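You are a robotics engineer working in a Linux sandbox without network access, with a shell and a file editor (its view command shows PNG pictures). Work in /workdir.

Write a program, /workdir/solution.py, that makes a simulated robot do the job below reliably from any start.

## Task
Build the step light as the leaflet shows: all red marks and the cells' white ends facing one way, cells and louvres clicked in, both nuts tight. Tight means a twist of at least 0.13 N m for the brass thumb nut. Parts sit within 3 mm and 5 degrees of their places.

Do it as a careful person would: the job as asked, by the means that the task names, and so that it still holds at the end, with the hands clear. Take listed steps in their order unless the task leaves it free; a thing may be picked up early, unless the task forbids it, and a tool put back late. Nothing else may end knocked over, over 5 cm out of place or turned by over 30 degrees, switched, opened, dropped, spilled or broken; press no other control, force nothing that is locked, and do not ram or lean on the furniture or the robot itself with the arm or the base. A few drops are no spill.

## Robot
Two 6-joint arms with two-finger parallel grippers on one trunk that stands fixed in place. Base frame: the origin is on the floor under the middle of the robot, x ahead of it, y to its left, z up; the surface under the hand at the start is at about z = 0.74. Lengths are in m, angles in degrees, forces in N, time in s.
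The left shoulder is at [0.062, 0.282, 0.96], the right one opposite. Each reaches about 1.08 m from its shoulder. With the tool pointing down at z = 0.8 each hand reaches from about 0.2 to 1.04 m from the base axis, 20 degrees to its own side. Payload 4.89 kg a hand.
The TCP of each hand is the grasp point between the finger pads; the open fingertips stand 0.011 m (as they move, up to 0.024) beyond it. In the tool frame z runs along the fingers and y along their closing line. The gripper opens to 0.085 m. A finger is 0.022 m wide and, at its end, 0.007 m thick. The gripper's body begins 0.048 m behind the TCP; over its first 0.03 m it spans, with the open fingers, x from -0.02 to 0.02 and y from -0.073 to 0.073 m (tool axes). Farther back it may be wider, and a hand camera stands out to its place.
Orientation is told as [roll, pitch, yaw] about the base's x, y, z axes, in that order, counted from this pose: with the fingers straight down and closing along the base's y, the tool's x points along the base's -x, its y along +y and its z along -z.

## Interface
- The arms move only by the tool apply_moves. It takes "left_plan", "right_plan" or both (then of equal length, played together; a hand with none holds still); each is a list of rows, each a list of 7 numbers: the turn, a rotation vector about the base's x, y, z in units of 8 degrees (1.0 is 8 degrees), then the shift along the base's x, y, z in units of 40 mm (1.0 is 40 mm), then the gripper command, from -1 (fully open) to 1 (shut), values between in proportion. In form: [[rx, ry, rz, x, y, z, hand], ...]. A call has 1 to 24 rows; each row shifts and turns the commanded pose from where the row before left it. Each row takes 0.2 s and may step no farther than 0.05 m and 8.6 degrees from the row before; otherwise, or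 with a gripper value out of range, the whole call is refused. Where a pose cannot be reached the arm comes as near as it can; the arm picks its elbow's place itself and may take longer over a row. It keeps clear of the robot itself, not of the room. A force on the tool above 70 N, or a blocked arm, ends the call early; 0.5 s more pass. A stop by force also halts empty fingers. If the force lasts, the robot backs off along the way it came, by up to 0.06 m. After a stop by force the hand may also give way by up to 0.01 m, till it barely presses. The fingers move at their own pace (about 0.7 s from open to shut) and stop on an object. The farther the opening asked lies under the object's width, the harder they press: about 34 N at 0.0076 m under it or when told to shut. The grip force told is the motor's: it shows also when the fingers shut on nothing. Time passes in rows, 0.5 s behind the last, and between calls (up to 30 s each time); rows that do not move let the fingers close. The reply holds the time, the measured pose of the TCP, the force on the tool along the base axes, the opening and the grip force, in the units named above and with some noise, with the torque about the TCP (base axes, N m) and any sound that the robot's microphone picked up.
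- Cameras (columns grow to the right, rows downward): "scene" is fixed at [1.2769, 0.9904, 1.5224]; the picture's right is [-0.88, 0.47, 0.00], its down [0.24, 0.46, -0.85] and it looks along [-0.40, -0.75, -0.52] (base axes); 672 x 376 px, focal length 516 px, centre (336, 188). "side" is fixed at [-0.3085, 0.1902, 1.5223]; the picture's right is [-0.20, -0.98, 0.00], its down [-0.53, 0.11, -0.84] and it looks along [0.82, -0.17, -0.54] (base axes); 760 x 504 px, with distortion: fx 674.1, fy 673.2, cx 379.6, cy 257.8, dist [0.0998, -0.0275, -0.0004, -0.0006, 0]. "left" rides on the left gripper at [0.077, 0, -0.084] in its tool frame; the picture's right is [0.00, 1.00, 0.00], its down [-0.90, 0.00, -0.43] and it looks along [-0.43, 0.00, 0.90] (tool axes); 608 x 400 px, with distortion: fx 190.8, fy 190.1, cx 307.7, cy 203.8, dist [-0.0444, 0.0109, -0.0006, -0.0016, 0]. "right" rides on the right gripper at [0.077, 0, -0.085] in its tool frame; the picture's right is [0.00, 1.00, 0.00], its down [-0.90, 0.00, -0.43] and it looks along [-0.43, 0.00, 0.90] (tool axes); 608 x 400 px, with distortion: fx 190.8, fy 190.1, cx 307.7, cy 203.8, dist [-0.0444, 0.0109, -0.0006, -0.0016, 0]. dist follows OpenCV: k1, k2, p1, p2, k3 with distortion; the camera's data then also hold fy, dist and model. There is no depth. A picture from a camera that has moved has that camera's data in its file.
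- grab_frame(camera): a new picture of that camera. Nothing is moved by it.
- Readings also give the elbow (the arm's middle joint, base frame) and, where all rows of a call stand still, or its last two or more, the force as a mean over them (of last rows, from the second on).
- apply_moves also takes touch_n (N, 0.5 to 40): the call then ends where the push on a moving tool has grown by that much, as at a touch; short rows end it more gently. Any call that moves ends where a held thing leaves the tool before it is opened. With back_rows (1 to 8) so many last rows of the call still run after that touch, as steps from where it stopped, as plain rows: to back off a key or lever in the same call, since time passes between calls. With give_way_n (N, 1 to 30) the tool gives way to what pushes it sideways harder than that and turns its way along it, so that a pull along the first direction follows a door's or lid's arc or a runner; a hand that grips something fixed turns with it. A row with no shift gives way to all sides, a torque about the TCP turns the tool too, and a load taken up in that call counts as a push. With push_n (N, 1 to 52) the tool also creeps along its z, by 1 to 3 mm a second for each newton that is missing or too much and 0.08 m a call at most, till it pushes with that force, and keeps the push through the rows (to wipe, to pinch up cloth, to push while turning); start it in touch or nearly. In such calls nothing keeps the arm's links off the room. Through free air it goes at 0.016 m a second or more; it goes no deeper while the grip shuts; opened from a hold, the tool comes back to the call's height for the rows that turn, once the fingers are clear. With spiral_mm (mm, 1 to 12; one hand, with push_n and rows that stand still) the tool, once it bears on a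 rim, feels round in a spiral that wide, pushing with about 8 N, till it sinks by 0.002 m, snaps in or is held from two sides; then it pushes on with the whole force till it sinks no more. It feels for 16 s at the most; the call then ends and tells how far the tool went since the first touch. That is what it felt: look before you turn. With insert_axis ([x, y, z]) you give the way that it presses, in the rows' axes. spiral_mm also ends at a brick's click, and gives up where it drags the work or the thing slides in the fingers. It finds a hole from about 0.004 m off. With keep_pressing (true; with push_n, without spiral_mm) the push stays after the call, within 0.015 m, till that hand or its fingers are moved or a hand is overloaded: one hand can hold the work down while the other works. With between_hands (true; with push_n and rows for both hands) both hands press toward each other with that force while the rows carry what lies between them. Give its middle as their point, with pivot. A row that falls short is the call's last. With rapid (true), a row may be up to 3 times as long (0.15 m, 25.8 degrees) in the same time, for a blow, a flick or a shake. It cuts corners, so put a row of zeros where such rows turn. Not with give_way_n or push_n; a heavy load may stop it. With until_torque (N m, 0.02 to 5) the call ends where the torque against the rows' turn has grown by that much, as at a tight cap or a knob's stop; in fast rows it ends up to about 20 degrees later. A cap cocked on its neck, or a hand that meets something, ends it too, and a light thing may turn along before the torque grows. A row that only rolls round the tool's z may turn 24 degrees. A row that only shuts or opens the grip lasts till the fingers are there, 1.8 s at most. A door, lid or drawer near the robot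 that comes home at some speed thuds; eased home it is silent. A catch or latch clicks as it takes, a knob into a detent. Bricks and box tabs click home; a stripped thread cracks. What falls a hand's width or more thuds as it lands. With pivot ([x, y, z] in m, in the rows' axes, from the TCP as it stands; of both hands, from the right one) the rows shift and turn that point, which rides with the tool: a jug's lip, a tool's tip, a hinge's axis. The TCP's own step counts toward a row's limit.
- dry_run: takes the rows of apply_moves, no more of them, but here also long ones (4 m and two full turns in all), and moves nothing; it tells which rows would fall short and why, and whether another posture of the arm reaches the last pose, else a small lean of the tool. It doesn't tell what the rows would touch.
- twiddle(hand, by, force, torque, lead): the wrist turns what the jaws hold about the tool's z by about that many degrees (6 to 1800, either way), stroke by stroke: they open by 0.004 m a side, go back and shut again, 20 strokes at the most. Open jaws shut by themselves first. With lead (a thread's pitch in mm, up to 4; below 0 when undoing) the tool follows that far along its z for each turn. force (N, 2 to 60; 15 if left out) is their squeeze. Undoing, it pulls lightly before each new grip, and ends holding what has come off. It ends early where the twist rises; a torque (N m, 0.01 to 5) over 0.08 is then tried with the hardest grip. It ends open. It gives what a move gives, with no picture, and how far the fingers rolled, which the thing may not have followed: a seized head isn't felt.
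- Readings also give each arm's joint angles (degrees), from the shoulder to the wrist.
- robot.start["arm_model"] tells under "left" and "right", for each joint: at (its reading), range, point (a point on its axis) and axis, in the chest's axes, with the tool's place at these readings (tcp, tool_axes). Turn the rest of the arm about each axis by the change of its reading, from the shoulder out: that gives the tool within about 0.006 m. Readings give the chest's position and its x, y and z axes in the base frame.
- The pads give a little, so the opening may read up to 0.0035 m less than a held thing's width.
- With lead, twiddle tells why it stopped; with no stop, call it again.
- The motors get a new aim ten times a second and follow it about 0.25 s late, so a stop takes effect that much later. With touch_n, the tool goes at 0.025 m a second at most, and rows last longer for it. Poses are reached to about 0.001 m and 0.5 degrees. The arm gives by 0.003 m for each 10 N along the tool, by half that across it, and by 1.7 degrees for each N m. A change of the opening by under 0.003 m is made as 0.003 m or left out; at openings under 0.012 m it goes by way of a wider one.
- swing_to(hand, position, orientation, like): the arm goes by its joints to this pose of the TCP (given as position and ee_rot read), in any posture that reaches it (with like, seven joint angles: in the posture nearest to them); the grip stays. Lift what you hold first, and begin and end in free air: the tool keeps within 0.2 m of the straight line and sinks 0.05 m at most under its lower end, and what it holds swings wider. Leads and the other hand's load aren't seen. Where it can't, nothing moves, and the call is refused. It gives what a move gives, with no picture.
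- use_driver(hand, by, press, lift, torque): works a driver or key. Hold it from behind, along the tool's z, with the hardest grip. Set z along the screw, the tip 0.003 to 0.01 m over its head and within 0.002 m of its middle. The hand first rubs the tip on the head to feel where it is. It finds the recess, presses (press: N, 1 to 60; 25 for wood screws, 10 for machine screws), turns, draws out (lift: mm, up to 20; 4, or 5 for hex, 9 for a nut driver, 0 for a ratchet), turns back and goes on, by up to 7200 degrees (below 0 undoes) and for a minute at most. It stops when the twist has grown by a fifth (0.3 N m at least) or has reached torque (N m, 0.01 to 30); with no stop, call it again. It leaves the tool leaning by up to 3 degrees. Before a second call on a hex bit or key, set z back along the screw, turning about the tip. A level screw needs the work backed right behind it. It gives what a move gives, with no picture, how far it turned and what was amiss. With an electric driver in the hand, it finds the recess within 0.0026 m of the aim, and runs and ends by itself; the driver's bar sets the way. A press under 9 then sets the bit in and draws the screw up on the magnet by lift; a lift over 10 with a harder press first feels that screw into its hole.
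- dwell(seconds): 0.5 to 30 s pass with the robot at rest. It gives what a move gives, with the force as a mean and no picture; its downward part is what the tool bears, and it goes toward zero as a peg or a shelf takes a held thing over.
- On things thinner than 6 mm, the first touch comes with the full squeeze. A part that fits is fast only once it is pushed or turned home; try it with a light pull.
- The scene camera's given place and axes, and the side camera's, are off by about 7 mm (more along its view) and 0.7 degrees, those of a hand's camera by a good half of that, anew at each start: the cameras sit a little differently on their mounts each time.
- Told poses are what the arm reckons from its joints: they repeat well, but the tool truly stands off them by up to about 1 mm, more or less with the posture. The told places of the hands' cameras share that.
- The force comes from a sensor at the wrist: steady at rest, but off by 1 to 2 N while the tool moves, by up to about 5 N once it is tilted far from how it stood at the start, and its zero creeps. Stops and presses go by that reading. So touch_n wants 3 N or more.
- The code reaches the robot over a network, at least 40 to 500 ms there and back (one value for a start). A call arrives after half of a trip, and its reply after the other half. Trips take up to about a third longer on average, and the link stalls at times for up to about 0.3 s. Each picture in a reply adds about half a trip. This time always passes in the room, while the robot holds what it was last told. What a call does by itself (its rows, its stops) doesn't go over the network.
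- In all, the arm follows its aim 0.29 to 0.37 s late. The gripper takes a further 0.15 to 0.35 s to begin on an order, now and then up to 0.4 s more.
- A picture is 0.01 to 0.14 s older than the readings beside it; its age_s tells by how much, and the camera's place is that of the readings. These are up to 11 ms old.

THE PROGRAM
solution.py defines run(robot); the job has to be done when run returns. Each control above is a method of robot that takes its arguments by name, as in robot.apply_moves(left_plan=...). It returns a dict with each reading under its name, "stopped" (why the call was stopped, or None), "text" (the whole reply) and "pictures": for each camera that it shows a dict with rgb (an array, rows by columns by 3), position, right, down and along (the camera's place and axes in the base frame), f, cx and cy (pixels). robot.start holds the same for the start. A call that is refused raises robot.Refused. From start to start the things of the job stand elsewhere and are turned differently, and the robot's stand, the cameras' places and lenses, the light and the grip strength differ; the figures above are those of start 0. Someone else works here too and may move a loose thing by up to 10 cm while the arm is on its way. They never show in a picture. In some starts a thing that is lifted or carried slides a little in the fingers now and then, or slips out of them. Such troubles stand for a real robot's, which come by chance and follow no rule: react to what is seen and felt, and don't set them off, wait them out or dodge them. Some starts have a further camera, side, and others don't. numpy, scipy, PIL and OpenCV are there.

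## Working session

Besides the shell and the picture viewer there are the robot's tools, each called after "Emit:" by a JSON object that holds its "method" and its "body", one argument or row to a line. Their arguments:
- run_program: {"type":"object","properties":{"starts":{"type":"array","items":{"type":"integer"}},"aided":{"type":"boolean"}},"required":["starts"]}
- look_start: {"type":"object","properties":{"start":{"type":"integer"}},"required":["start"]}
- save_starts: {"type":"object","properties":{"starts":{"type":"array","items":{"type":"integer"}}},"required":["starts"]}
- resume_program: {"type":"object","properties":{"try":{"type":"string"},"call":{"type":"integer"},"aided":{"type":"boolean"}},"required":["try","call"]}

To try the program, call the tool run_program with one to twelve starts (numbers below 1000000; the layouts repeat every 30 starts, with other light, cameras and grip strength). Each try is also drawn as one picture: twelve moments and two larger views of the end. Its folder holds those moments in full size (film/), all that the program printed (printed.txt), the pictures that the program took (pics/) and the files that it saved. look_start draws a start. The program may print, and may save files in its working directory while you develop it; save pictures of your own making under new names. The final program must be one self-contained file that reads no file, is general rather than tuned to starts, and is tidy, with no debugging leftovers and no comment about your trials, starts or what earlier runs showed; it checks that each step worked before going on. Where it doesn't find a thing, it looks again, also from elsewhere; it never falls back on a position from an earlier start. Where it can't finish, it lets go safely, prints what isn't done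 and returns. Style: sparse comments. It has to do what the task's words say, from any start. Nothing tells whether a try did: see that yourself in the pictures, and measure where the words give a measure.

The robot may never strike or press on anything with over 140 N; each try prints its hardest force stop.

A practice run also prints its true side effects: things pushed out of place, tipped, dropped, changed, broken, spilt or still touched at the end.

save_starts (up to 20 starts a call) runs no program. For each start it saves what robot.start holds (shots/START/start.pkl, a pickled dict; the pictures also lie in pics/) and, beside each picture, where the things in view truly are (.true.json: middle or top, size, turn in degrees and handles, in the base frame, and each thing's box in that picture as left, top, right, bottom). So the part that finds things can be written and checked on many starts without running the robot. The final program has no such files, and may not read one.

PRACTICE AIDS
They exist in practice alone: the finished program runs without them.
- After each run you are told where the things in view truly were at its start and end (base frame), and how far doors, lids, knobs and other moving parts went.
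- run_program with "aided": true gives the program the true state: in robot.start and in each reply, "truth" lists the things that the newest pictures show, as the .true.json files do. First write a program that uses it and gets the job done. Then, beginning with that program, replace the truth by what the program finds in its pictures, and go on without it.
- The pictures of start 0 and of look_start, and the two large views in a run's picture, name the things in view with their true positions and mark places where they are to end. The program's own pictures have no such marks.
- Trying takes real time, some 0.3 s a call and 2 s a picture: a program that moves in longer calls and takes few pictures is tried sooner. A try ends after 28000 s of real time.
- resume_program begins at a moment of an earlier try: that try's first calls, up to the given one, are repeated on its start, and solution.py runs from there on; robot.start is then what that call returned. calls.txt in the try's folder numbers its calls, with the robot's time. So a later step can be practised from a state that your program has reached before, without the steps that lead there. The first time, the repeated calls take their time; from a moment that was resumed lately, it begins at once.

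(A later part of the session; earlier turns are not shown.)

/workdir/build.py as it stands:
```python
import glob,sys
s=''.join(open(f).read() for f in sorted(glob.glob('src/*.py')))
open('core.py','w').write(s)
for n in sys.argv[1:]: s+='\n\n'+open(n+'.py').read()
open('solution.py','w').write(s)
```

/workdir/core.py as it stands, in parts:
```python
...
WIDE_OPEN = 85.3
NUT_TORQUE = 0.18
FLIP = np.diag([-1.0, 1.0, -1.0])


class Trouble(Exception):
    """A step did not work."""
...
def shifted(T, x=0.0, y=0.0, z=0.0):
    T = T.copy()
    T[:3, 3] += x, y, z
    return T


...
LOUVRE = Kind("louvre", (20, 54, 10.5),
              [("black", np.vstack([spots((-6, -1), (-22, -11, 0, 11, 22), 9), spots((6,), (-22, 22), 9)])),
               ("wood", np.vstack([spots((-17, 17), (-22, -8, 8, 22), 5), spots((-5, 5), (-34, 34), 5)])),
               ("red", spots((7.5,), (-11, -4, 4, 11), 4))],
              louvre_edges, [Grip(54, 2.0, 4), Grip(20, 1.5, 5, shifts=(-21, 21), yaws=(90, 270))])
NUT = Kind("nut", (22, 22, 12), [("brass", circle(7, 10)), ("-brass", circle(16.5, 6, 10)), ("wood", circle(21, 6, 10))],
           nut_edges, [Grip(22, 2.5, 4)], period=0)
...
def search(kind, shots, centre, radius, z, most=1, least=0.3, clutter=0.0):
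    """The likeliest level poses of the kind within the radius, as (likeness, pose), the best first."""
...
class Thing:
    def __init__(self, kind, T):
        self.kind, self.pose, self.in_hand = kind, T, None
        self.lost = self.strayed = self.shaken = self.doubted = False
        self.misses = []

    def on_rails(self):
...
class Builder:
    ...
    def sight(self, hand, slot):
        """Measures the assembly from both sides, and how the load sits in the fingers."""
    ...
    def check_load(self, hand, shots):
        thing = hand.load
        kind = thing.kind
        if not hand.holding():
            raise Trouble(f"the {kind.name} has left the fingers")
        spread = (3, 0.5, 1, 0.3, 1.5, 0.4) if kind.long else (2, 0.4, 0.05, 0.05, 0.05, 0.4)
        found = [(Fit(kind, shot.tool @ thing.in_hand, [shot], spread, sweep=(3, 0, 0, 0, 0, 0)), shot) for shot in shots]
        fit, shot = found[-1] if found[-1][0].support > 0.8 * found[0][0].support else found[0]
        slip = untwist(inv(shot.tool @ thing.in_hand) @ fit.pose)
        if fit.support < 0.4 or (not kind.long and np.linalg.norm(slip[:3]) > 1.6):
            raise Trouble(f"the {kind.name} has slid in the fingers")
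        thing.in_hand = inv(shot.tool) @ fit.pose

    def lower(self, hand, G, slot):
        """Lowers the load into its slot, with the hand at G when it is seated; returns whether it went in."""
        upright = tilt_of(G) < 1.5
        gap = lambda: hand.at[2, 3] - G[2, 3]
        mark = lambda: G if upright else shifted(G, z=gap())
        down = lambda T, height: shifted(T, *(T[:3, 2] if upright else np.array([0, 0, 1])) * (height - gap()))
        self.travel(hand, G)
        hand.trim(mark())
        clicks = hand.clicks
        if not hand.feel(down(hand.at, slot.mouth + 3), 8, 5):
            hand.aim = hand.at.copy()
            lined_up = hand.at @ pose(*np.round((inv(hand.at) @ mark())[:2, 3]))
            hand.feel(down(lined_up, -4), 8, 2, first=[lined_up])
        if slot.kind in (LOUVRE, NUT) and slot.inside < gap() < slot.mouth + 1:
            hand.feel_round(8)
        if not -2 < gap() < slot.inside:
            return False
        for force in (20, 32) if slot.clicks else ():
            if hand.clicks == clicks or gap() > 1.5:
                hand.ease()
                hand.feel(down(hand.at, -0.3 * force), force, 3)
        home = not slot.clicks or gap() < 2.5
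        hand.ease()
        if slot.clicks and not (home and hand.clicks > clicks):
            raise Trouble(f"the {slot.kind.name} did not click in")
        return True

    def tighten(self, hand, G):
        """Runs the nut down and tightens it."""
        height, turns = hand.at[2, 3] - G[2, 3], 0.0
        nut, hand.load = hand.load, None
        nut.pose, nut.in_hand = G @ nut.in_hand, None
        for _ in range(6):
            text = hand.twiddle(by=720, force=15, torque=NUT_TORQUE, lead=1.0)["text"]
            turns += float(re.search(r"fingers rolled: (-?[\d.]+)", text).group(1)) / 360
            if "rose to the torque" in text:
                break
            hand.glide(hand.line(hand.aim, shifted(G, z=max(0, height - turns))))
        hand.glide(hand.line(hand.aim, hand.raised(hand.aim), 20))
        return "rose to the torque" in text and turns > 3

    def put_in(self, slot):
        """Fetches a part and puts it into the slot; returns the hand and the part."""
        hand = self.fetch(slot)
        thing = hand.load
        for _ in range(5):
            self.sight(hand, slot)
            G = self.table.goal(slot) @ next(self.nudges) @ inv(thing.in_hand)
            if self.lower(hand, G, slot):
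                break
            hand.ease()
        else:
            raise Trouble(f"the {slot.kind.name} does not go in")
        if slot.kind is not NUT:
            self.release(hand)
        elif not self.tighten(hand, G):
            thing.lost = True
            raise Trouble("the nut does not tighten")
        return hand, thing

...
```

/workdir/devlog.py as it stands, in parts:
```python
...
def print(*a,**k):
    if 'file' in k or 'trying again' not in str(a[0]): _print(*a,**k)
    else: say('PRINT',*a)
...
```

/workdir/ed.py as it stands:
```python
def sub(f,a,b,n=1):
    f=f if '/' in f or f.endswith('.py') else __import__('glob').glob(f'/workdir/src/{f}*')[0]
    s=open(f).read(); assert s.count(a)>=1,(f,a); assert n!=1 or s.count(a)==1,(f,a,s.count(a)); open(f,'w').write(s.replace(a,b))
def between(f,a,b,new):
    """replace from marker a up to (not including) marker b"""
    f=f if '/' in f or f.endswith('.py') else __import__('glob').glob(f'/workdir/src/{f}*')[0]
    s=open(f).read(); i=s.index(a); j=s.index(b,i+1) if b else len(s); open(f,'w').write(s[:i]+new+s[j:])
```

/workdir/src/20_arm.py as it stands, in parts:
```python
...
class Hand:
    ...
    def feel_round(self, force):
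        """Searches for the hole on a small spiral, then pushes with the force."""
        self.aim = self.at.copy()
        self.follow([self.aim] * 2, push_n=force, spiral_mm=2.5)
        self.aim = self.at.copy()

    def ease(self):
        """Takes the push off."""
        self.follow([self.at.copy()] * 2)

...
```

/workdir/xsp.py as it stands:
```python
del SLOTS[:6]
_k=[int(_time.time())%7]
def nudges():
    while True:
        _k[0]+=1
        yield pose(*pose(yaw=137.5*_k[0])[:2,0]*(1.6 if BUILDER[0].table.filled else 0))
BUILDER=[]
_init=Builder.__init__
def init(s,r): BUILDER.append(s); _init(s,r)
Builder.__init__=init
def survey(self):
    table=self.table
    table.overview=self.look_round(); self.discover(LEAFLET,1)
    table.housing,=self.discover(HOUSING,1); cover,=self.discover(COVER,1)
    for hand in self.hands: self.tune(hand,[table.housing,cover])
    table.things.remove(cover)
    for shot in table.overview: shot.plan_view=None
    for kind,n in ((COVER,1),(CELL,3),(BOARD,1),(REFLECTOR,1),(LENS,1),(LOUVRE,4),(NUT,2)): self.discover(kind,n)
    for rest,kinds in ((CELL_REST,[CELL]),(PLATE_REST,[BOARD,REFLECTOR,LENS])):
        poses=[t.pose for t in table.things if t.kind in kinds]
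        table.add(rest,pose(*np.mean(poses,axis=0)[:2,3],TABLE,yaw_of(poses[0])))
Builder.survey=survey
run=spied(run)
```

```bash
cd /workdir && cat tmp/miss.py && python3 tmp/miss.py '022*' nut louvre | head -150
```

```text
import sys,re,glob; sys.path.insert(0,'/workdir')
from core import *
np.set_printoptions(suppress=True,linewidth=200,precision=2)
num=lambda s:np.array(s.split(),float)
def P(v): return twist(np.r_[v[:3],v[4:6],0])@pose(yaw=v[3])
for d in sorted(glob.glob(f'runs/{sys.argv[1]}')):
    print(d)
    for l in open(d+'/trace.txt'):
        m=re.search(r'fit \d+ (\w+) (\[.*?\]) \[(.*?)\] d \[(.*?)\] sup ([\d.]+) n (\d+)',l)
        if m and m.group(1)=='cover': C=P(num(m.group(3))); cd=num(m.group(4)); sup=m.group(5),m.group(6)
        if m and m.group(1) in('nut','louvre'): ih=num(m.group(4)); ihs=m.group(5)
        m=re.search(r'\[(\d+)\] LOWER (\w+) \[(.*?)\] (\w+)@(-?\d+)',l)
        if m: call,hand,G,kind,x=m.groups(); G=P(num(G)); x=float(x)
        m=re.search(r'lower -> (\w+) \[(.*)\]',l)
        if m and kind in sys.argv[2:]:
            v=num(m.group(2)); at=G@twist(v)
            print(' ',call,hand[0],kind[:3],'%4d'%x,m.group(1)[0],'gap %.1f'%v[2],'at',at[:2,3],'in cover',apply(inv(C),at[:3,3])[:2]-[x,0],'off',v[[0,1,3,4,5]],'face %.0f'%wrap(yaw_of(G)-yaw_of(C)),'cov d',cd[[0,1,5]],*sup,'ih',ih[[0,1,5]],ihs)
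runs/022_start84
  216 l lou  -54 F gap 3.8 at [489.7   85.99] in cover [-0.64 -0.69] off [-0.24 -0.42  0.2  -0.6   0.02] face -0 cov d [-0.18  0.3   0.03] 0.86 276 ih [0.34 0.27 0.05] 1.00
  227 l lou  -54 T gap -0.2 at [489.7   87.01] in cover [ 0.05 -0.4 ] off [ 0.46 -0.11 -0.2  -0.    0.14] face -0 cov d [-0.06  0.42 -0.09] 0.84 275 ih [-0.01  0.03  0.04] 1.00
  252 r lou  -18 T gap -1.1 at [517.49 108.79] in cover [-0.36 -0.22] off [ 1.03 -0.02  0.31 -0.4   0.13] face 0 cov d [-0.28 -0.32 -0.13] 0.82 244 ih [ 0.3   0.2  -0.16] 1.00
  293 l lou   18 F gap 3.7 at [545.8 131.3] in cover [-0.09 -0.16] off [-0.08  0.33  0.1  -0.    0.06] face 180 cov d [-0.1   0.11  0.23] 0.84 277 ih [-0.26 -0.16  0.01] 0.89
  303 l lou   18 F gap 4.2 at [546.3 131.4] in cover [-0.13 -0.37] off [-0.05  0.6   0.1   0.1  -0.23] face -180 cov d [ 0.48 -0.02 -0.01] 0.89 273 ih [ 0.   -0.07 -0.01] 0.86
  313 l lou   18 F gap 4.6 at [547.1 131. ] in cover [ 0.2  -1.01] off [-0.3   0.47  0.   -0.01  0.17] face -180 cov d [ 0.06 -0.17 -0.01] 0.87 277 ih [-0.01  0.07 -0.01] 0.91
  324 l lou   18 T gap -0.4 at [545.5  131.69] in cover [-0.7   0.36] off [ 0.97  0.39 -0.1   0.09  0.24] face -180 cov d [0.07 0.15 0.03] 0.83 277 ih [-0.02 -0.05  0.01] 0.89
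  361 l lou   54 T gap -0.2 at [575.3 155.1] in cover [ 0.86 -0.28] off [ 0.66 -0.05 -0.2   0.3  -0.35] face -0 cov d [0.34 0.48 0.03] 0.80 205 ih [0.4  0.23 0.05] 1.00
  384 l nut -101 T gap 5.7 at [452.6  58.9] in cover [0.11 0.48] off [ 0.47  0.09 -0.1   0.19  0.18] face -0 cov d [-0.16  0.07  0.01] 0.76 155 ih [-0.03  0.26  0.  ] 0.90
  415 r nut  101 F gap 9.5 at [612.  185.5] in cover [1.46 0.84] off [ 0.52  0.68 -0.2  -0.11  0.23] face -0 cov d [ 0.18  0.97 -0.65] 0.82 212 ih [-0.09  0.16  0.  ] 1.00
  426 r nut  101 T gap 5.4 at [612.6 184.2] in cover [ 1.14 -0.62] off [ 0.38 -0.76  0.4  -0.01  0.02] face -0 cov d [-0.01 -0.13  0.11] 0.81 189 ih [0.18 0.03 0.  ] 1.00
runs/022_start85
  217 l lou  -54 T gap -0.4 at [689.1 175.2] in cover [ 0.71 -0.04] off [ 0.81  0.04 -0.1  -0.2   0.14] face 0 cov d [0.1  0.35 0.04] 0.88 270 ih [-0.01  0.08 -0.21] 0.98
  243 r lou  -18 F gap 3.1 at [719.2 153.8] in cover [ 1.12 -0.16] off [ 0.86 -0.15  0.3   0.   -0.  ] face 0 cov d [ 0.53 -0.09  0.07] 0.77 221 ih [ 0.37  0.02 -0.19] 0.75
  252 r lou  -18 T gap -0.1 at [719.7 154. ] in cover [1.43 0.19] off [ 0.8   0.31 -0.2   0.01  0.1 ] face 0 cov d [-0.    0.12  0.02] 0.83 220 ih [-0.35  0.12 -0.08] 0.83
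  277 r lou   18 T gap -0.6 at [748.7 133.6] in cover [ 0.67 -0.32] off [ 0.89 -0.33 -0.1  -0.1   0.13] face -0 cov d [ 0.2  0.4 -0. ] 0.80 201 ih [ 0.08 -0.01  0.07] 0.90
  314 l lou   54 T gap -0.3 at [776.8 114.2] in cover [-0.18 -0.3 ] off [ 0.69 -0.2  -0.1  -0.1   0.  ] face 0 cov d [-0.99  0.39 -0.22] 0.87 206 ih [ 0.79  0.11 -0.18] 0.98
  336 l nut -101 F gap 9.8 at [651.9 203.4] in cover [1.45 0.65] off [ 0.52  0.22 -0.    0.3   0.17] face -0 cov d [-0.11 -0.03 -0.01] 0.83 153 ih [0.14 0.1  0.  ] 1.00
  345 l nut -101 T gap 5.6 at [651.  202.3] in cover [ 1.1  -0.42] off [ 0.16 -0.72 -0.1  -0.1   0.23] face -0 cov d [ 0.24 -0.44 -0.05] 0.84 171 ih [-0.03  0.13  0.  ] 1.00
  372 l nut  101 T gap 5.7 at [814.8   87.01] in cover [ 0.83 -0.39] off [ 0.71 -0.23  0.    0.2   0.02] face -0 cov d [-1.41  1.41 -0.59] 0.93 190 ih [0.37 0.07 0.  ] 1.00
runs/022_start86
  217 l lou  -54 T gap -0.3 at [796.4 184.3] in cover [-0.68 -0.02] off [ 0.57  0.12 -0.29 -0.1  -0.03] face -180 cov d [-0.33  0.07 -0.18] 0.79 296 ih [-0.29 -0.11 -0.26] 1.00
  239 l lou  -18 T gap -0.6 at [764.1 168.3] in cover [-0.98  0.9 ] off [ 1.35 -0.74  0.1  -0.   -0.19] face 180 cov d [0.33 0.51 0.15] 0.81 289 ih [-0.44 -0.16  0.03] 1.00
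  264 l lou   18 F gap 3.2 at [731.  153.1] in cover [-0.04  0.5 ] off [ 0.31 -0.32  0.01 -0.   -0.16] face -180 cov d [-0.52  0.68 -0.15] 0.86 277 ih [-0.24 -0.17 -0.09] 1.00
  293 l lou   18 T gap 0.1 at [730.19 153.09] in cover [-0.01  0.16] off [ 0.35 -0.01  0.11 -0.1   0.22] face -180 cov d [0.71 0.01 0.01] 0.87 272 ih [-0.01 -0.15 -0.1 ] 1.00
  318 r lou   54 T gap -0.4 at [697.8 138.4] in cover [-0.76  0.13] off [ 1.08  0.03  0.2  -0.21 -0.09] face 180 cov d [ 0.32 -0.06  0.24] 0.86 254 ih [-0.35 -0.16  0.13] 1.00
  341 l nut -101 F gap 10.0 at [838.7 201.5] in cover [-0.38  0.75] off [ 0.28 -0.42  0.11  0.59 -0.05] face -180 cov d [ 0.23 -0.53 -0.4 ] 0.83 176 ih [ 0.01 -0.06  0.  ] 0.98
  352 l nut -101 F gap 9.9 at [838.69 201.81] in cover [-0.23  0.56] off [ 0.17 -0.22 -0.19 -0.01 -0.06] face -180 cov d [-0.27  0.1   0.11] 0.83 156 ih [-0.04 -0.    0.  ] 1.00
  361 l nut -101 F gap 9.9 at [838.2 202.4] in cover [ 0.02 -0.21] off [-0.01 -0.18  0.01  0.09 -0.05] face -180 cov d [-0.03  0.01 -0.  ] 0.82 156 ih [-0.    0.02  0.  ] 0.99
  370 l nut -101 F gap 10.1 at [838.8  201.19] in cover [0.47 1.31] off [-0.08 -0.32  0.31  0.29  0.06] face -180 cov d [-0.5  -0.19 -0.02] 0.85 173 ih [-0.02 -0.11  0.  ] 1.00
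  380 l nut -101 F gap 10.1 at [838.4 201.8] in cover [0.12 0.39] off [-0.18 -0.03  0.01  0.28  0.12] face -180 cov d [0.48 0.27 0.05] 0.84 182 ih [0.03 0.05 0.  ] 1.00
  402 l nut -101 T gap 7.5 at [838.4  202.61] in cover [-0.21 -0.25] off [0.29 0.18 0.01 0.18 0.2 ] face -180 cov d [-0.01 -0.24 -0.08] 0.84 172 ih [ 0.84 -0.05  0.  ] 0.93
  446 r nut  101 F gap 9.6 at [653.71 118.2 ] in cover [0.3  0.53] off [ 0.26  0.02  0.11 -0.02  0.14] face -180 cov d [0.55 0.69 0.16] 0.85 200 ih [ 0.1  -0.17  0.  ] 1.00
  454 r nut  101 F gap 9.7 at [652.1 118. ] in cover [1.82 0.06] off [-1.24  0.51 -0.19 -0.01 -0.2 ] face -180 cov d [ 0.01  0.1  -0.06] 0.82 186 ih [-0.03 -0.03  0.  ] 1.00
  462 r nut  101 F gap 8.3 at [653.6 118.8] in cover [ 0.22 -0.05] off [ 0.43 -0.07 -0.19 -0.21 -0.13] face -180 cov d [-0.09 -0.06  0.04] 0.82 184 ih [-0.01  0.01  0.  ] 1.00
  471 r nut  101 F gap 9.8 at [651.79 116.21] in cover [1.74 1.36] off [-0.38 -0.23  0.01 -0.11 -0.16] face -180 cov d [1.2  0.16 0.03] 0.84 194 ih [-0.33 -0.01  0.  ] 1.00
  481 r nut  101 F gap 9.8 at [652.2  115.99] in cover [1.68 1.48] off [-0.8  -0.91  0.01 -0.21 -0.21] face -180 cov d [-0.23  0.16  0.04] 0.77 195 ih [0.05 0.01 0.  ] 1.00
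  506 r nut  101 F gap 9.7 at [652.6  118.11] in cover [ 0.28 -0.06] off [ 0.29  0.22 -0.19 -0.01  0.07] face -180 cov d [ 0.16 -0.26  0.03] 0.84 197 ih [-0.12 -0.16  0.  ] 1.00
  515 r nut  101 F gap 9.9 at [653.7  117.11] in cover [-0.34  1.1 ] off [ 0.18  0.16 -0.09 -0.1  -0.21] face -180 cov d [ 0.03  0.42 -0.12] 0.82 201 ih [-0.03 -0.04  0.  ] 1.00
  524 r nut  101 T gap 5.5 at [653.9 118.8] in cover [-1.25 -0.09] off [0.96 0.03 0.   0.09 0.34] face -180 cov d [ 0.03 -0.36  0.05] 0.83 197 ih [-0.01  0.02  0.  ] 1.00
runs/022_start87
  223 l lou  -54 T gap -0.4 at [734.01 242.3 ] in cover [-0.42  1.18] off [ 1.03 -0.8   0.1  -0.21  0.18] face 180 cov d [ 0.1  -0.06 -0.02] 0.73 302 ih [-0.16 -0.38  0.04] 1.00
  248 l lou  -18 T gap -0.3 at [716.4 210.5] in cover [0.32 0.11] off [ 0.39  0.49  0.3   0.01 -0.25] face 0 cov d [-0.39  1.13  0.08] 0.80 246 ih [ 0.27  0.37 -0.01] 1.00
  287 r lou   18 T gap -0.3 at [699.  179.3] in cover [-0.32  0.14] off [ 0.8  -0.26 -0.2  -0.   -0.04] face -180 cov d [ 0.35 -0.05 -0.29] 0.77 275 ih [0.25 0.12 0.  ] 1.00
  312 r lou   54 T gap -0.5 at [681.19 147.9 ] in cover [-0.21  0.  ] off [ 0.5 -0.1 -0.1 -0.3 -0. ] face 180 cov d [-0.01 -0.04 -0.01] 0.83 239 ih [-0.34  0.1   0.33] 1.00
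  338 l nut -101 T gap 5.4 at [756.6 282.8] in cover [0.55 0.18] off [ 0.47  0.22 -0.1   0.2   0.1 ] face -180 cov d [-0.29 -0.54 -0.12] 0.70 180 ih [-0.16 -0.39  0.  ] 1.00
  368 l nut  101 T gap 5.6 at [658.8 106.2] in cover [-0.19  0.94] off [ 0.49 -0.26 -0.4  -0.4  -0.24] face -180 cov d [ 0.61  1.14 -0.27] 0.73 204 ih [-0.01 -0.38  0.  ] 0.93
runs/022_start88
  233 l lou  -54 T gap -0.4 at [792.  268.3] in cover [0.42 0.25] off [0.53 0.68 0.3  0.81 0.  ] face -0 cov d [-0.03  0.32 -0.04] 0.79 262 ih [0.2  0.43 0.36] 1.00
  259 l lou  -18 T gap -0.3 at [790.  233.1] in cover [ 0.02 -0.75] off [ 0.09 -0.34 -0.1   0.11  0.15] face 0 cov d [-0.35  0.33 -0.14] 0.79 236 ih [-0.24  0.41 -0.04] 0.99
  313 l lou   18 T gap -0.3 at [788.7  195.91] in cover [1.67 0.21] off [-1.16  0.09  0.19 -0.01 -0.17] face 180 cov d [-0.44 -0.76  0.14] 0.76 273 ih [-0.58 -0.31  0.29] 0.93
  352 l lou   54 T gap -0.3 at [787.5 159.9] in cover [0.26 0.03] off [ 0.47  0.38  0.1   0.01 -0.03] face -0 cov d [ 1.44  0.61 -0.24] 0.70 199 ih [0.13 0.34 0.38] 0.95
  376 l nut -101 T gap 8.5 at [794.9  314.61] in cover [0.55 0.69] off [-0.14  0.09  0.   -0.31  0.04] face 180 cov d [-0.17  0.24  0.11] 0.73 172 ih [-0.13 -0.26  0.  ] 0.92
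  421 l nut  101 T gap 5.7 at [785.4  113.01] in cover [ 0.11 -0.44] off [-0.45 -0.36 -0.1   0.21 -0.05] face -0 cov d [ 0.27  0.34 -0.21] 0.85 206 ih [-0.37  0.36  0.  ] 0.85
runs/022_start89
  212 l lou  -54 F gap 3.3 at [666.2  134.19] in cover [ 0.31 -0.5 ] off [ 0.51  0.03  0.2  -0.31 -0.3 ] face -0 cov d [-0.39  1.01 -0.05] 0.89 259 ih [0.23 0.53 0.05] 0.93
  221 l lou  -54 T gap -0.5 at [666.2 133.9] in cover [ 0.73 -0.5 ] off [ 0.96  0.08  0.1  -0.    0.27] face 0 cov d [-0.16 -0.16 -0.03] 0.88 263 ih [ 0.02  0.05 -0.05] 0.92
  244 l lou  -18 T gap -0.3 at [683.8  102.91] in cover [ 0.54 -0.1 ] off [ 1.12  0.35  0.1  -0.21 -0.3 ] face 0 cov d [-0.16 -0.1   0.05] 0.85 228 ih [ 0.04  0.45 -0.12] 0.94
  282 r lou   18 T gap -0.4 at [701.9  71.2] in cover [0.2  0.24] off [ 0.25  0.26  0.3  -0.01 -0.12] face -0 cov d [ 0.85 -0.    0.04] 0.87 184 ih [0.03 0.02 0.1 ] 0.92
  305 r lou   54 T gap -0.4 at [719.4  40.6] in cover [-0.58  0.38] off [ 0.26  0.28  0.11 -0.    0.11] face 0 cov d [0.04 0.18 0.02] 0.86 174 ih [ 0.35 -0.09 -0.24] 0.94
  328 r nut -101 T gap 5.5 at [643.4 175.2] in cover [ 0.21 -0.42] off [ 0.13  0.18 -0.3   0.1   0.  ] face -180 cov d [-0.37  0.52  0.15] 0.79 179 ih [-0.06  0.09  0.  ] 1.00
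  356 r nut  101 T gap 5.5 at [742.09  -1.4 ] in cover [ 0.64 -0.56] off [ 0.25 -0.56  0.   -0.11 -0.25] face 0 cov d [-0.13 -0.15 -0.25] 0.85 214 ih [ 0.11 -0.18  0.  ] 0.90
runs/022_start90
  208 l lou  -54 F gap 6.5 at [684.39  39.5 ] in cover [-1.54  0.45] off [ 0.2   0.11 -0.   -0.1   0.13] face -180 cov d [-0.04  0.38  0.04] 0.80 297 ih [ 1.44 -0.56 -0.02] 0.85
  218 l lou  -54 F gap 2.9 at [683.6  39.6] in cover [-0.78  0.78] off [-0.57 -0.15 -0.    0.2   0.18] face -180 cov d [-0.07  0.06 -0.03] 0.85 295 ih [ 0.02 -0.07 -0.08] 0.74
  227 l lou  -54 F gap 6.3 at [684.1   39.59] in cover [-1.21  0.  ] off [-0.04 -0.09  0.1  -0.3  -0.07] face -180 cov d [ 0.04  0.26 -0.21] 0.80 294 ih [-0.03  0.01  0.04] 0.91
  238 l lou  -54 F gap 6.8 at [682.9  38.6] in cover [-0.83  1.41] off [-0.06 -0.11 -0.1  -0.3  -0.14] face -180 cov d [-0.07  0.13 -0.  ] 0.83 295 ih [ 0.   -0.14 -0.17] 0.75
  246 l lou  -54 F gap 6.8 at [684.3  38.6] in cover [-1.67  0.64] off [ 0.37  0.05 -0.2  -0.09  0.07] face -180 cov d [-0.25 -0.07  0.05] 0.84 295 ih [-0.02  0.05  0.16] 0.78
  270 l lou  -54 F gap 4.5 at [682.9  40.8] in cover [ 0.75 -0.22] off [-0.06  0.11 -0.21  0.19  0.09] face 180 cov d [0.05 0.02 0.01] 0.83 297 ih [-0.16 -0.28  0.15] 0.95
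  299 l lou  -54 T gap -0.1 at [684.21  39.8 ] in cover [-1.21 -0.19] off [ 0.34  1.22 -0.2  -0.11  0.11] face -180 cov d [ 0.31 -0.05  0.01] 0.77 294 ih [ 0.22 -0.36 -0.12] 0.94
  324 r lou  -18 T gap -0.3 at [655.6  63.3] in cover [-0.25 -0.44] off [ 0.61  0.55  0.09 -0.21  0.01] face 180 cov d [ 0.06 -0.01  0.35] 0.82 317 ih [-0.11 -0.11  0.14] 0.90
  347 r lou   18 T gap -0.6 at [627.6  84.8] in cover [-1.12  0.54] off [ 0.94 -0.37  0.5  -0.01  0.04] face -180 cov d [ 0.16 -0.39  0.04] 0.81 299 ih [-0.12 -0.17 -0.2 ] 0.89
  385 r lou   54 F gap 5.3 at [598.  108.7] in cover [ 1.06 -0.44] off [-0.48 -0.43  0.2  -0.19 -0.2 ] face -0 cov d [-0.13  0.7  -0.06] 0.68 219 ih [-1.49 -0.    0.2 ] 0.65
  430 r lou   54 T gap -0.6 at [598.7 108.8] in cover [ 0.25 -0.83] off [ 0.22 -0.95 -0.1   0.11 -0.16] face 0 cov d [ 0.32 -0.1  -0.02] 0.79 204 ih [ 0.45 -0.13 -0.08] 0.92
  452 r nut -101 F gap 9.6 at [720.   10.1] in cover [-0.47  1.08] off [ 0.16 -0.32 -0.1   0.09 -0.24] face 180 cov d [-0.64 -0.54 -0.2 ] 0.71 178 ih [ 0.3  -0.05  0.  ] 0.99
  463 r nut -101 F gap 9.7 at [719.7  10.1] in cover [-0.62  0.69] off [ 0.45  0.04 -0.1  -0.41  0.14] face 180 cov d [0.38 0.79 0.12] 0.81 182 ih [-0.14  0.03  0.  ] 0.90
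  474 r nut -101 T gap 5.7 at [720.71  10.9 ] in cover [-0.8  -0.37] off [ 0.58  0.31  0.3   0.19 -0.29] face 180 cov d [-0.11 -0.5  -0.17] 0.77 179 ih [0.1  0.08 0.  ] 0.95
  498 r nut  101 T gap 5.5 at [561.7 138.1] in cover [ 0.04 -0.25] off [ 0.05  0.43  0.2  -0.02 -0.24] face 180 cov d [ 0.78  0.32 -0.05] 0.80 205 ih [-0.33 -0.01  0.  ] 0.95
runs/022_start91
  207 l lou  -54 T gap 0.3 at [729.81 116.8 ] in cover [ 0.11 -0.25] off [-0.16  0.3   0.1  -0.1  -0.24] face 180 cov d [0.   0.14 0.03] 0.86 306 ih [ 0.03 -0.05  0.02] 0.99
  230 l lou  -18 F gap 3.6 at [736.8 152. ] in cover [-0.39 -0.38] off [ 0.09 -0.29  0.   -0.2   0.02] face 0 cov d [ 0.39  0.08 -0.11] 0.83 251 ih [ 0.43  0.09 -0.03] 1.00
  241 l lou  -18 F gap 3.9 at [736.51 151.7 ] in cover [-0.26 -0.18] off [ 0.21 -0.1  -0.    0.1   0.02] face 0 cov d [-0.48  0.03  0.  ] 0.82 241 ih [-0.01 -0.01 -0.  ] 1.00
  251 l lou  -18 T gap -0.3 at [736.8 151.7] in cover [-0.13 -0.59] off [ 0.24  0.16 -0.2   0.1   0.05] face 0 cov d [-0.07  0.12 -0.02] 0.84 242 ih [-0.02 -0.02  0.01] 1.00
  290 l lou   18 T gap -0.2 at [744.3 187. ] in cover [ 0.   -0.43] off [ 0.34  0.44 -0.   -0.1  -0.05] face 180 cov d [-0.05 -0.59  0.1 ] 0.83 287 ih [-0.39 -0.    0.08] 0.93
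  327 l lou   54 F gap 3.6 at [751.71 222.61] in cover [ 0.14 -0.2 ] off [ 0.39 -0.15 -0.1  -0.31  0.13] face 0 cov d [ 0.23 -0.45 -0.1 ] 0.71 208 ih [ 0.6   0.05 -0.04] 1.00
  338 l lou   54 T gap -0.2 at [752.  222.6] in cover [ 0.41 -0.36] off [ 0.67 -0.32 -0.19  0.1  -0.21] face -0 cov d [-0.22 -0.01 -0.12] 0.80 191 ih [-0.01  0.    0.04] 1.00
  362 l nut -101 T gap 5.9 at [721.3  70.8] in cover [ 0.28 -0.16] off [ 0.07  0.11 -0.1  -0.3   0.36] face -180 cov d [ 0.26 -0.66 -0.19] 0.80 180 ih [-0.25  0.13  0.  ] 0.88
  389 l nut  101 T gap 5.5 at [760.8  267.81] in cover [-0.02  0.34] off [ 0.01  0.38  0.1  -0.2   0.  ] face 0 cov d [-0.77  1.07 -0.24] 0.82 195 ih [0.36 0.14 0.  ] 0.93
runs/022_start92
  264 l lou  -54 F gap 3.9 at [750.39 230.6 ] in cover [0.19 0.24] off [ 0.02 -0.18  0.4   0.1   0.17] face 180 cov d [ 0.12 -0.04  0.  ] 0.88 323 ih [-0.1  -0.06  0.06] 1.00
runs/022_start93
runs/022_start94
  208 r lou  -54 T gap 0.1 at [759.   108.91] in cover [ 1.05 -0.34] off [ 0.21  0.05  0.1   0.21 -0.14] face -0 cov d [-0.83  0.68  0.04] 0.71 295 ih [-0.58  0.39  0.42] 0.96
  233 r lou  -18 T gap -0.4 at [730.8 129. ] in cover [-0.89  1.3 ] off [ 0.18 -0.66  0.3  -0.2   0.03] face 180 cov d [ 0.56 -1.07 -0.02] 0.68 297 ih [ 0.06 -0.64  0.07] 0.92
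  258 r lou   18 F gap 3.9 at [701.   150.99] in cover [-0.29  1.12] off [ 0.15 -0.41 -0.    0.01 -0.02] face 180 cov d [ 0.44  0.27 -0.19] 0.80 285 ih [-0.19 -0.7   0.14] 0.95
  269 r lou   18 T gap -0.5 at [701.6 150.9] in cover [-0.8   0.62] off [ 0.63  0.17  0.09 -0.39  0.04] face 180 cov d [-0.04  0.19  0.05] 0.83 278 ih [-0.   -0.09  0.11] 0.94
  307 r lou   54 T gap -0.5 at [672.6  173.29] in cover [ 0.39 -1.06] off [ 0.01 -0.73  0.    0.1   0.11] face -0 cov d [-0.55  0.93  0.07] 0.74 226 ih [-0.19  0.33  0.27] 0.87
  329 r nut -101 T gap 5.4 at [797.9   79.89] in cover [-1.07  0.15] off [ 0.33 -0.13 -0.11  0.01 -0.  ] face -180 cov d [ 0.18 -0.91 -0.09] 0.86 123 ih [ 0.13 -0.54  0.  ] 0.74
  353 r nut  101 T gap 5.2 at [635.4 201.1] in cover [-0.57  0.2 ] off [ 0.57  0.02  0.49  0.21 -0.06] face -180 cov d [ 0.23 -0.5   0.05] 0.79 196 ih [ 0.24 -0.67  0.  ] 0.95
runs/022_start95
  216 l lou  -54 T gap 0.1 at [711.8  141.09] in cover [0.38 0.49] off [ 0.27 -0.29 -0.1  -0.19 -0.25] face -180 cov d [-0.01 -0.01  0.  ] 0.89 299 ih [-0.02 -0.19 -0.03] 1.00
  241 l lou  -18 T gap -0.3 at [677.51 135.8 ] in cover [-1.08  0.09] off [ 0.87  0.18 -0.1  -0.19 -0.2 ] face -180 cov d [ 0.16  0.55 -0.19] 0.86 292 ih [ 0.18 -0.27 -0.16] 0.99
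  264 l lou   18 T gap 0.1 at [641.1 130.4] in cover [0.   0.22] off [ 0.26 -0.01  0.2   0.01  0.04] face 180 cov d [-0.26 -0.01  0.02] 0.87 276 ih [-0.24 -0.21  0.4 ] 1.00
  300 r lou   54 T gap -0.5 at [605.3 125.2] in cover [-0.34  0.31] off [ 0.94 -0.08  0.1   0.11  0.12] face -180 cov d [ 0.5  -0.16  0.07] 0.81 240 ih [-0.44 -0.24 -0.05] 1.00
  326 l nut -101 T gap 5.7 at [758.8 148.8] in cover [-0.29 -0.6 ] off [ 0.13  0.6  -0.1  -0.29 -0.09] face 180 cov d [-0.35 -0.37 -0.1 ] 0.83 186 ih [-0.24 -0.11  0.  ] 1.00
  353 l nut  101 T gap 5.3 at [558.9 119.5] in cover [-0.35 -0.59] off [ 0.17  0.41 -0.2  -0.09  0.01] face 180 cov d [ 0.1   0.37 -0.  ] 0.80 202 ih [-0.43 -0.08  0.  ] 0.93
```

```bash
cd /workdir && cat devlog.py xf.py stats.py; tail -3 tmp/mem.txt; ps aux | grep memlog
```

```text
import pickle,types,traceback,time as _time
np.set_printoptions(suppress=True,linewidth=250,precision=2)
def brief(T): return np.round(np.r_[T[:3,3],yaw_of(T),lean_and_yaw(T)[0][:2]],2)
SPY=[None]
def say(*a):
    if SPY[0]: SPY[0].say(*a)
class Spy:
    """Development proxy: logs calls and keeps pictures."""
    def __init__(s,robot):
        s.r=robot; s.start=robot.start; s.Refused=robot.Refused; s.n=0; s.f=open('trace.txt','w'); s.shots=[]; s.truth=robot.start.get('truth'); s.inject=None; SPY[0]=s
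    def say(s,*a):
        print(f'[{s.n}]',*a,file=s.f,flush=True)
    def __getattr__(s,name):
        def call(**k):
            s.n+=1
            cut=None
            if s.inject is not None and name=='apply_moves':
                key='left_plan' if 'left_plan' in k else 'right_plan'; cut,g=s.inject; s.inject=None
                k[key]=[r[:6]+[g if i>=cut else r[6]] for i,r in enumerate(k[key][:cut+3])]
                s.say('INJECT at row',cut)
            r=getattr(s.r,name)(**k)
            if cut is not None: r=dict(r,stopped='injected',text=r['text']+'\nleft the tool (injected)')
            if r.get('truth') is not None: s.truth=r['truth']
            if name!='grab_frame':
                h=k.get('hand') or ('left' if 'left_plan' in k else 'right')
                o={a:b for a,b in k.items() if not a.endswith('plan')}
                rows=len(k.get(h+'_plan',[]))
                extra=[l[:260] for l in r['text'].split('\n') if l.strip() and not l.startswith(('clock','left_','right_','chest','left joints','right joints','stops so far'))]
                g=lambda key:r.get(h+'_'+key)
                s.say('   ',name[:5],h[0],rows,o or '',f"t={r.get('clock')}",np.round(1000*np.array(g('position')),1),g('ee_rot'),'F',g('mean force') or g('ft_force'),'M',g('torque'),'w',round(1000*g('gripper_width'),1),g('gripper_force'),' | '.join(extra).replace('the force on the tool changed by as much as was asked; the commanded pose now lies on the row','TOUCH').split("TOUCH's")[0])
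            else: s.say('    frame',k['camera'],'#',len(s.shots))
            return r
        return call
def look(self):
    r=self.robot.grab_frame(camera=self.name)['pictures'][self.name]
    load=self.load and (self.load.kind.name+tag(self.load.kind),self.load.in_hand.copy())
    pic=dict(r); pic['rgb']=cv2.imencode('.jpg',r['rgb'],[cv2.IMWRITE_JPEG_QUALITY,97,cv2.IMWRITE_JPEG_SAMPLING_FACTOR,cv2.IMWRITE_JPEG_SAMPLING_FACTOR_444])[1]
    self.robot.shots.append(dict(hand=self.name,pic=pic,opening=self.opening,mount=self.mount,fix=self.lens_fix.copy(),load=load,call=self.robot.n,aim=self.aim.copy(),at=self.at.copy(),truth=self.robot.truth))
    s=Shot(r,self); s.index=len(self.robot.shots)-1
    return s
Hand.look=look
FITS=[]; QUIET=[]
_fit=Fit.__init__
def fit_init(self,kind,guess,shots,spread,solids=(),sweep=None):
    _fit(self,kind,guess,shots,spread,solids,sweep)
    ids=[getattr(s,'index',None) for s in shots]
    FITS.append(dict(kind=kind.name+tag(kind),guess=guess,shots=ids,spread=spread,solids=list(solids),sweep=sweep,pose=self.pose,support=self.support))
    if spread[0]!=4.0 and not QUIET: say('  fit',len(FITS)-1,kind.name+tag(kind),ids,brief(self.pose),'d',untwist(inv(guess)@self.pose),'sup %.2f n %d'%(self.support,self.count),'err',self.error[[0,1,5]])
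Fit.__init__=fit_init
def tag(k): return '' if k is k.part else '*%d'%(k.part.aspects.index(k) if k in k.part.aspects else 9)
_print=print
def print(*a,**k):
    if 'file' in k or 'trying again' not in str(a[0]): _print(*a,**k)
    else: say('PRINT',*a)
def _show(a):
    if isinstance(a,Hand): return a.name
    if isinstance(a,Thing): return a.kind.name+tag(a.kind)+str(brief(a.pose))
    if isinstance(a,Slot): return f'{a.kind.name}@{a.pose[0,3]:.0f}'
    if isinstance(a,Kind): return a.name
    if isinstance(a,Way): return f'{a.hand.name} cost {a.cost:.1f} hold {brief(a.hold)}'
    if isinstance(a,np.ndarray) and a.shape==(4,4): return str(brief(a))
    if isinstance(a,list): return ' '.join(_show(b) for b in a if isinstance(b,Thing))
    return '' if callable(a) else str(a)[:40]
def _wrap(name):
    f=getattr(Builder,name)
    def g(self,*a):
        say(name.upper(),*map(_show,a))
        if name=='find_again': QUIET.append(1)
        try: r=f(self,*a)
        except Trouble as t:
            say('TROUBLE in',name,t); raise
        finally: QUIET.clear()
        if name=='lower': say(' lower ->',r,untwist(inv(a[1])@a[0].at))
        elif name=='find_again': say(' found',_show(a[0]))
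        elif name=='tune': say(' tuned',a[0].calibrated,untwist(a[0].lens_fix),*map(_show,a[1]))
        elif r is not None: say(' ',name,'->',_show(r))
        return r
    setattr(Builder,name,g)
for _n in ('fill','tip','turn_over','put_back','pick','relay','slide','set_down','find_again','lower','tighten','tune','discover','check_neighbours'): _wrap(_n)
_trim=Hand.trim
def trim(self,goal):
    _trim(self,goal); say(' trimmed',untwist(inv(self.at)@goal))
Hand.trim=trim
_share=share
def share(m,p,s,T):
    r=_share(m,p,s,T)
    if T.ndim==2 and not QUIET: say(' shows',m,'%.2f'%r)
    return r
_askew=search_askew
def search_askew(k,s,*a):
    r=_askew(k,s,*a); say(' askew',[x.index for x in s],*['%.2f %s'%(f[0],brief(f[1])) for f in r[:1]]); return r
_seated=Table.seated
def seated(t,a,b):
    r=_seated(t,a,b); say(' seated',r); return r
Table.seated=seated
_np=Table.note_play
def note_play(t,s):
    _np(t,s); say(' play',untwist(t.play)[[0,1,5]])
Table.note_play=note_play
_register=Table.register
def register(t,s):
    r=_register(t,s); say(' doubt %.2f'%r); return r
Table.register=register
def spied(job):
    def run(robot):
        s=Spy(robot)
        try: job(s)
        except Exception:
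            say(traceback.format_exc()); print(traceback.format_exc()[-600:])
        finally:
            import resource; say('MAXRSS',resource.getrusage(0).ru_maxrss//1024,'cpu',round(_time.process_time()))
            pickle.dump(s.shots,open('log.pkl','wb')); pickle.dump(FITS,open('fits.pkl','wb'))
    return run
run=spied(run)
import sys,glob,re,collections
# per-run summary of lowerings and troubles
for d in sorted(glob.glob(f'runs/{sys.argv[1]}_start*'),key=lambda s:int(s.split('start')[1])):
    try: L=open(d+'/trace.txt').read().split('\n')
    except OSError: print(d,'no trace'); continue
    out=[];cur=None;t=0
    for l in L:
        m=re.search(r' t=([\d.]+)',l)
        if m: t=m.group(1)
        m=re.search(r'LOWER .* (\w+)@(-?\d+)',l)
        if m: cur=m.group(1)[:3]
        m=re.search(r'lower -> (\w+) \[(.*)\]',l)
        if m: out.append(cur+('' if m.group(1)=='True' else '!%.0f'%float(m.group(2).split()[2])))
        m=re.search(r'^\[(\d+)\] TROUBLE in (?:fill|make_workable) (.*)',l)
        if m: out.append('<%s:%s>'%(m.group(1),'SLIP' if 'left the tool' in l else m.group(2).replace('the ','')[:44]))
        if 'INJECT' in l: out.append('INJ')
        if 'Traceback' in l: out.append('CRASH')
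        if re.search(r'\] (RELAY|SLIDE|RESCUE)',l): out.append(re.search(r'\] (\w+)',l).group(1).lower())
    o=[]
    for x in out:
        if o and o[-1][0]==x: o[-1][1]+=1
        else: o.append([x,1])
    s=' '.join(x if n==1 else f'{x}x{n}' for x,n in o)
    print(d[5:],f't={t}',open(d+'/printed.txt').read().strip().split('\n')[-1][:50],'|',s[:int(sys.argv[2]) if len(sys.argv)>2 else 420])
23:26:19 358 3625 19 
23:26:29 358 3625 19 
23:26:39 359 3625 19 
agent    26373  0.0  0.1   5392  4196 ?        S    23:25   0:00 /bin/bash ./memlog.sh
agent    26579  0.0  0.0   4320  2640 ?        S    23:26   0:00 grep memlog
```

```bash
cd /workdir && grep -h " shows " runs/022_*/trace.txt runs/023_*/trace.txt | awk '{print $3, $4}' | sort | awk '{a[$1]=a[$1]" "$2} END{for(k in a) print k, substr(a[k],1,120)}'; grep -h -A12 "spiral_mm" runs/023_*/trace.txt | grep -E "spiral|TIGHTEN|twidd" | cut -c1-420 | head -24
```

```text
black  0.91 0.92 0.93 0.94 1.00 1.00 1.00 1.00 1.00 1.00 1.00 1.00 1.00 1.00 1.00 1.00 1.00 1.00 1.00 1.00 1.00 1.00 1.00 1.00
green  0.91 0.93 0.94 0.95 0.95 0.96 0.96 0.97 0.97 0.97 0.97 0.97 0.97 0.98 0.98 0.99 0.99 0.99 0.99 0.99 1.00 1.00 1.00 1.00
brass  0.93 1.00 1.00 1.00 1.00 1.00 1.00 1.00 1.00 1.00 1.00 1.00 1.00 1.00 1.00 1.00 1.00 1.00 1.00 1.00 1.00 1.00 1.00 1.00
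[103]     apply r 2 {'push_n': 8, 'spiral_mm': 2.5} t=205.4 [519.4 108.9 811.4] [-0.2, -0.3, 39.6] F [0.42, -0.07, 7.83] M [0.03, -0.13, -0.15] w 54.0 22.3 the right tool went since the first touch: [-0.0003, -0.0023, -0.004]
[181]     apply l 2 {'push_n': 8, 'spiral_mm': 2.5} t=368.5 [572.9 152.  811. ] [0.1, -0.4, 36.9] F [-1.16, 0.42, 8.11] M [-0.03, -0.1, 0.15] w 54.0 20.7 the left tool went since the first touch: [-0.0019, -0.0019, -0.0034]
[206]     apply l 2 {'push_n': 8, 'spiral_mm': 2.5} t=424.9 [446.5  56.8 817.7] [0.1, 0.2, 37.5] F [-0.57, -0.26, 7.73] M [-0.18, 0.15, 0.0] w 21.2 19.6 the left tool went since the first touch: [-0.0015, 0.0003, -0.0068]
[207] TIGHTEN left [448.2   56.81 814.89  37.98   0.06  -0.08]
[208]     twidd l 0 {'hand': 'left', 'by': 720, 'force': 15, 'torque': 0.18, 'lead': 1.0} t=467.5 [445.9  56.7 815.5] [0.3, 0.2, -143.7] F [0.09, 0.4, 0.58] M [-0.06, 0.04, 0.0] w 32.4 0.1 fingers rolled: 720.0 | strokes: 5
[211]     twidd l 0 {'hand': 'left', 'by': 720, 'force': 15, 'torque': 0.18, 'lead': 1.0} t=516.2 [446.9  56.3 813.6] [0.4, -0.1, -142.5] F [-0.24, 0.25, 0.33] M [-0.06, -0.05, -0.02] w 32.4 0.1 fingers rolled: 720.0 | strokes: 5
[214]     twidd l 0 {'hand': 'left', 'by': 720, 'force': 15, 'torque': 0.18, 'lead': 1.0} t=565.9 [446.8  57.5 814.9] [0.5, -0.3, -142.0] F [0.0, 0.07, 0.06] M [-0.05, -0.02, -0.01] w 32.4 0.1 fingers rolled: 720.0 | strokes: 5
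[238]     apply r 2 {'push_n': 8, 'spiral_mm': 2.5} t=640.4 [605.4 180.9 815.9] [-0.1, 0.3, 37.4] F [0.41, -0.68, 7.67] M [0.19, -0.07, -0.02] w 22.0 21.2 the right tool went since the first touch: [-0.0013, 0.0035, -0.0079]
[239] TIGHTEN right [605.99 177.44 814.2   37.46  -0.3    0.39]
[240]     twidd r 0 {'hand': 'right', 'by': 720, 'force': 15, 'torque': 0.18, 'lead': 1.0} t=692.9 [603.4 180.  812.8] [-0.3, 1.6, 36.4] F [-0.22, -0.4, 0.05] M [0.04, -0.01, -0.01] w 33.1 0.0 fingers rolled: 720.0 | strokes: 6
[242]     twidd r 0 {'hand': 'right', 'by': 720, 'force': 15, 'torque': 0.18, 'lead': 1.0} t=744.9 [605.5 177.  812.8] [-0.3, 0.6, 36.7] F [-0.26, -0.77, 0.16] M [0.14, -0.02, -0.01] w 32.4 0.0 fingers rolled: 720.0 | strokes: 6
[244]     twidd r 0 {'hand': 'right', 'by': 720, 'force': 15, 'torque': 0.18, 'lead': 1.0} t=797.7 [605.6 177.6 812.1] [-0.9, 0.3, 37.3] F [-0.27, -0.68, 0.24] M [0.07, -0.09, 0.0] w 32.4 0.0 fingers rolled: 720.0 | strokes: 6
[246]     twidd r 0 {'hand': 'right', 'by': 720, 'force': 15, 'torque': 0.18, 'lead': 1.0} t=811.9 [605.6 176.8 814.1] [-0.1, 0.7, 6.5] F [-0.42, -0.54, 0.0] M [0.06, -0.05, -0.01] w 32.8 0.1 fingers rolled: 19.0 | strokes: 2 | stopped: the twist at the wrist rose to the torque asked for
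[81]     apply l 2 {'push_n': 8, 'spiral_mm': 2.5} t=189.9 [791.3 185.2 810.7] [0.0, 0.0, 25.2] F [0.89, -0.99, 8.68] M [-0.05, 0.1, 0.0] w 53.9 30.8 the left tool went since the first touch: [-0.0035, 0.0032, -0.004]
[131]     apply l 2 {'push_n': 8, 'spiral_mm': 2.5} t=296.4 [724.5 154.9 811.6] [-0.1, -0.1, 25.1] F [1.38, -1.4, 8.6] M [0.09, 0.12, -0.01] w 53.9 30.9 the left tool went since the first touch: [-0.0011, 0.0001, -0.0034] | stopped in row 2 (left hand): it sank and bears again, or is held from two sides; the commanded pose is now the measured one
[179]     apply l 2 {'push_n': 8, 'spiral_mm': 2.5} t=403.3 [832.7 204.7 820.7] [-0.2, -1.1, 25.1] F [0.85, -0.41, 8.78] M [-0.04, 0.11, -0.02] w 22.0 37.0 the left tool went since the first touch: [-0.001, -0.0013, 0.0] | stopped in row 2 (left hand): it sank and bears again, or is held from two sides; the commanded pose is now the measured one
[180] TIGHTEN left [833.76 206.12 814.99  25.12   0.16  -0.36]
[181]     twidd l 0 {'hand': 'left', 'by': 720, 'force': 15, 'torque': 0.18, 'lead': 1.0} t=446.9 [833.4 205.3 818.9] [0.7, 0.8, -154.6] F [0.48, 0.12, 1.37] M [0.07, 0.11, 0.01] w 33.6 0.0 fingers rolled: 720.0 | strokes: 5
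[184]     twidd l 0 {'hand': 'left', 'by': 720, 'force': 15, 'torque': 0.18, 'lead': 1.0} t=496.6 [833.5 205.3 817. ] [0.6, 0.3, -155.3] F [0.95, -0.24, 0.58] M [0.05, 0.14, 0.0] w 32.5 0.1 fingers rolled: 720.0 | strokes: 5
[187]     twidd l 0 {'hand': 'left', 'by': 720, 'force': 15, 'torque': 0.18, 'lead': 1.0} t=546.1 [833.6 205.3 815.3] [0.6, 0.2, -154.8] F [1.25, -0.54, 0.93] M [0.09, 0.16, 0.0] w 32.5 0.1 fingers rolled: 720.0 | strokes: 5
[211]     apply r 2 {'push_n': 8, 'spiral_mm': 2.5} t=621.0 [646.4 117.  819.3] [0.0, 0.3, 25.2] F [0.8, 0.99, 7.62] M [-0.09, 0.05, -0.01] w 21.3 36.5 the right tool went since the first touch: [-0.0029, -0.0014, -0.0044] | stopped in row 2 (right hand): it sank and bears again, or is held from two sides; the commanded pose is now the measured one
[212] TIGHTEN right [648.99 118.64 814.03  25.09  -0.05   0.1 ]
[213]     twidd r 0 {'hand': 'right', 'by': 720, 'force': 15, 'torque': 0.18, 'lead': 1.0} t=672.5 [648.5 115.9 817.8] [-0.3, -0.4, 25.9] F [0.09, 0.22, 0.52] M [-0.08, 0.01, 0.01] w 32.5 0.1 fingers rolled: 720.0 | strokes: 6
[215]     twidd r 0 {'hand': 'right', 'by': 720, 'force': 15, 'torque': 0.18, 'lead': 1.0} t=726.0 [646.8 118.1 815.5] [-0.6, 0.5, 24.6] F [-0.28, 0.47, 0.73] M [-0.09, -0.03, 0.01] w 32.5 0.0 fingers rolled: 720.0 | strokes: 6
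```

```bash
cd /workdir && cat > tmp/e1.py <<'EOF'
from ed import *
sub('10','NUT_TORQUE = 0.18\n','NUT_TORQUE = 0.18\nTHREAD = 5.6\n')
sub('20','spiral_mm=2.5','spiral_mm=2.0')
sub('60','''        self.misses = []
''','''        self.misses, self.regrips = [], 0
''')
sub('80','''        if fit.support < 0.4 or (not kind.long and np.linalg.norm(slip[:3]) > 1.6):
            raise''','''        least = max(0.4, 0.62 - 0.08 * thing.regrips) if kind in (LOUVRE, NUT) else 0.4
        if fit.support < least or (not kind.long and np.linalg.norm(slip[:3]) > 1.15 + 0.3 * thing.regrips):
            thing.regrips += 1
            raise''')
sub('80','''    def lower(self, hand, G, slot):
        """Lowers the load into its slot, with the hand at G when it is seated; returns whether it went in."""''',
'''    def lower(self, hand, G, slot, searching):
        """Lowers the load into its slot, with the hand at G when it is seated; returns whether it went in."""''')
sub('80','''        if slot.kind in (LOUVRE, NUT) and slot.inside < gap() < slot.mouth + 1:
            hand.feel_round(8)
''','''        if slot.kind in (LOUVRE, NUT) and gap() > slot.mouth + 1.2:
            hand.ease()
            raise Trouble(f"the {slot.kind.name} meets its place askew")
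        if slot.kind in (LOUVRE, NUT) and searching and gap() > slot.inside:
            hand.feel_round(8)
            if gap() < slot.inside:
                self.table.housing.pose = shifted(self.table.housing.pose, *(hand.at - G)[:2, 3])
''')
sub('80','''        height, turns = hand.at[2, 3] - G[2, 3], 0.0
        nut, hand.load''','''        G, turns = shifted(G, *(hand.at - G)[:2, 3]), 0.0
        nut, hand.load''')
sub('80','max(0, height - turns)','max(0, THREAD - turns)')
sub('80','''        for _ in range(5):
            self.sight(hand, slot)''','''        for attempt in range(5):
            self.sight(hand, slot)''')
sub('80','if self.lower(hand, G, slot):','if self.lower(hand, G, slot, searching=attempt > 0):')
EOF
PYTHONPATH=. python3 tmp/e1.py && python3 build.py devlog xf && cat xf.py && grep -n "lower\|LOWER" mock.py xsp.py tmp/miss.py | head; grep -h -E "fit [0-9]+ cell \[[0-9]+\] " runs/022_*/trace.txt | grep -v "sup 0.00" | python3 -c "
import sys,re,numpy as np
v=[]
for l in sys.stdin:
    m=re.search(r'\[(.*?)\] \[(.*?)\] d \[(.*?)\] sup ([\d.]+)',l.split('cell')[1])
    z=float(m.group(2).split()[2]); d=np.array(m.group(3).split(),float)
    if z>780: v.append(np.linalg.norm(d[:3]))
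print(np.round(np.sort(v)[-25:],2),len(v))"
```

```text
run=spied(run)
tmp/miss.py:12:        m=re.search(r'\[(\d+)\] LOWER (\w+) \[(.*?)\] (\w+)@(-?\d+)',l)
tmp/miss.py:14:        m=re.search(r'lower -> (\w+) \[(.*)\]',l)
[0.53 0.53 0.53 0.55 0.56 0.57 0.58 0.59 0.6  0.6  0.6  0.61 0.61 0.62
 0.63 0.64 0.64 0.65 0.76 0.79 0.82 1.19 1.25 1.9  2.16] 74
```

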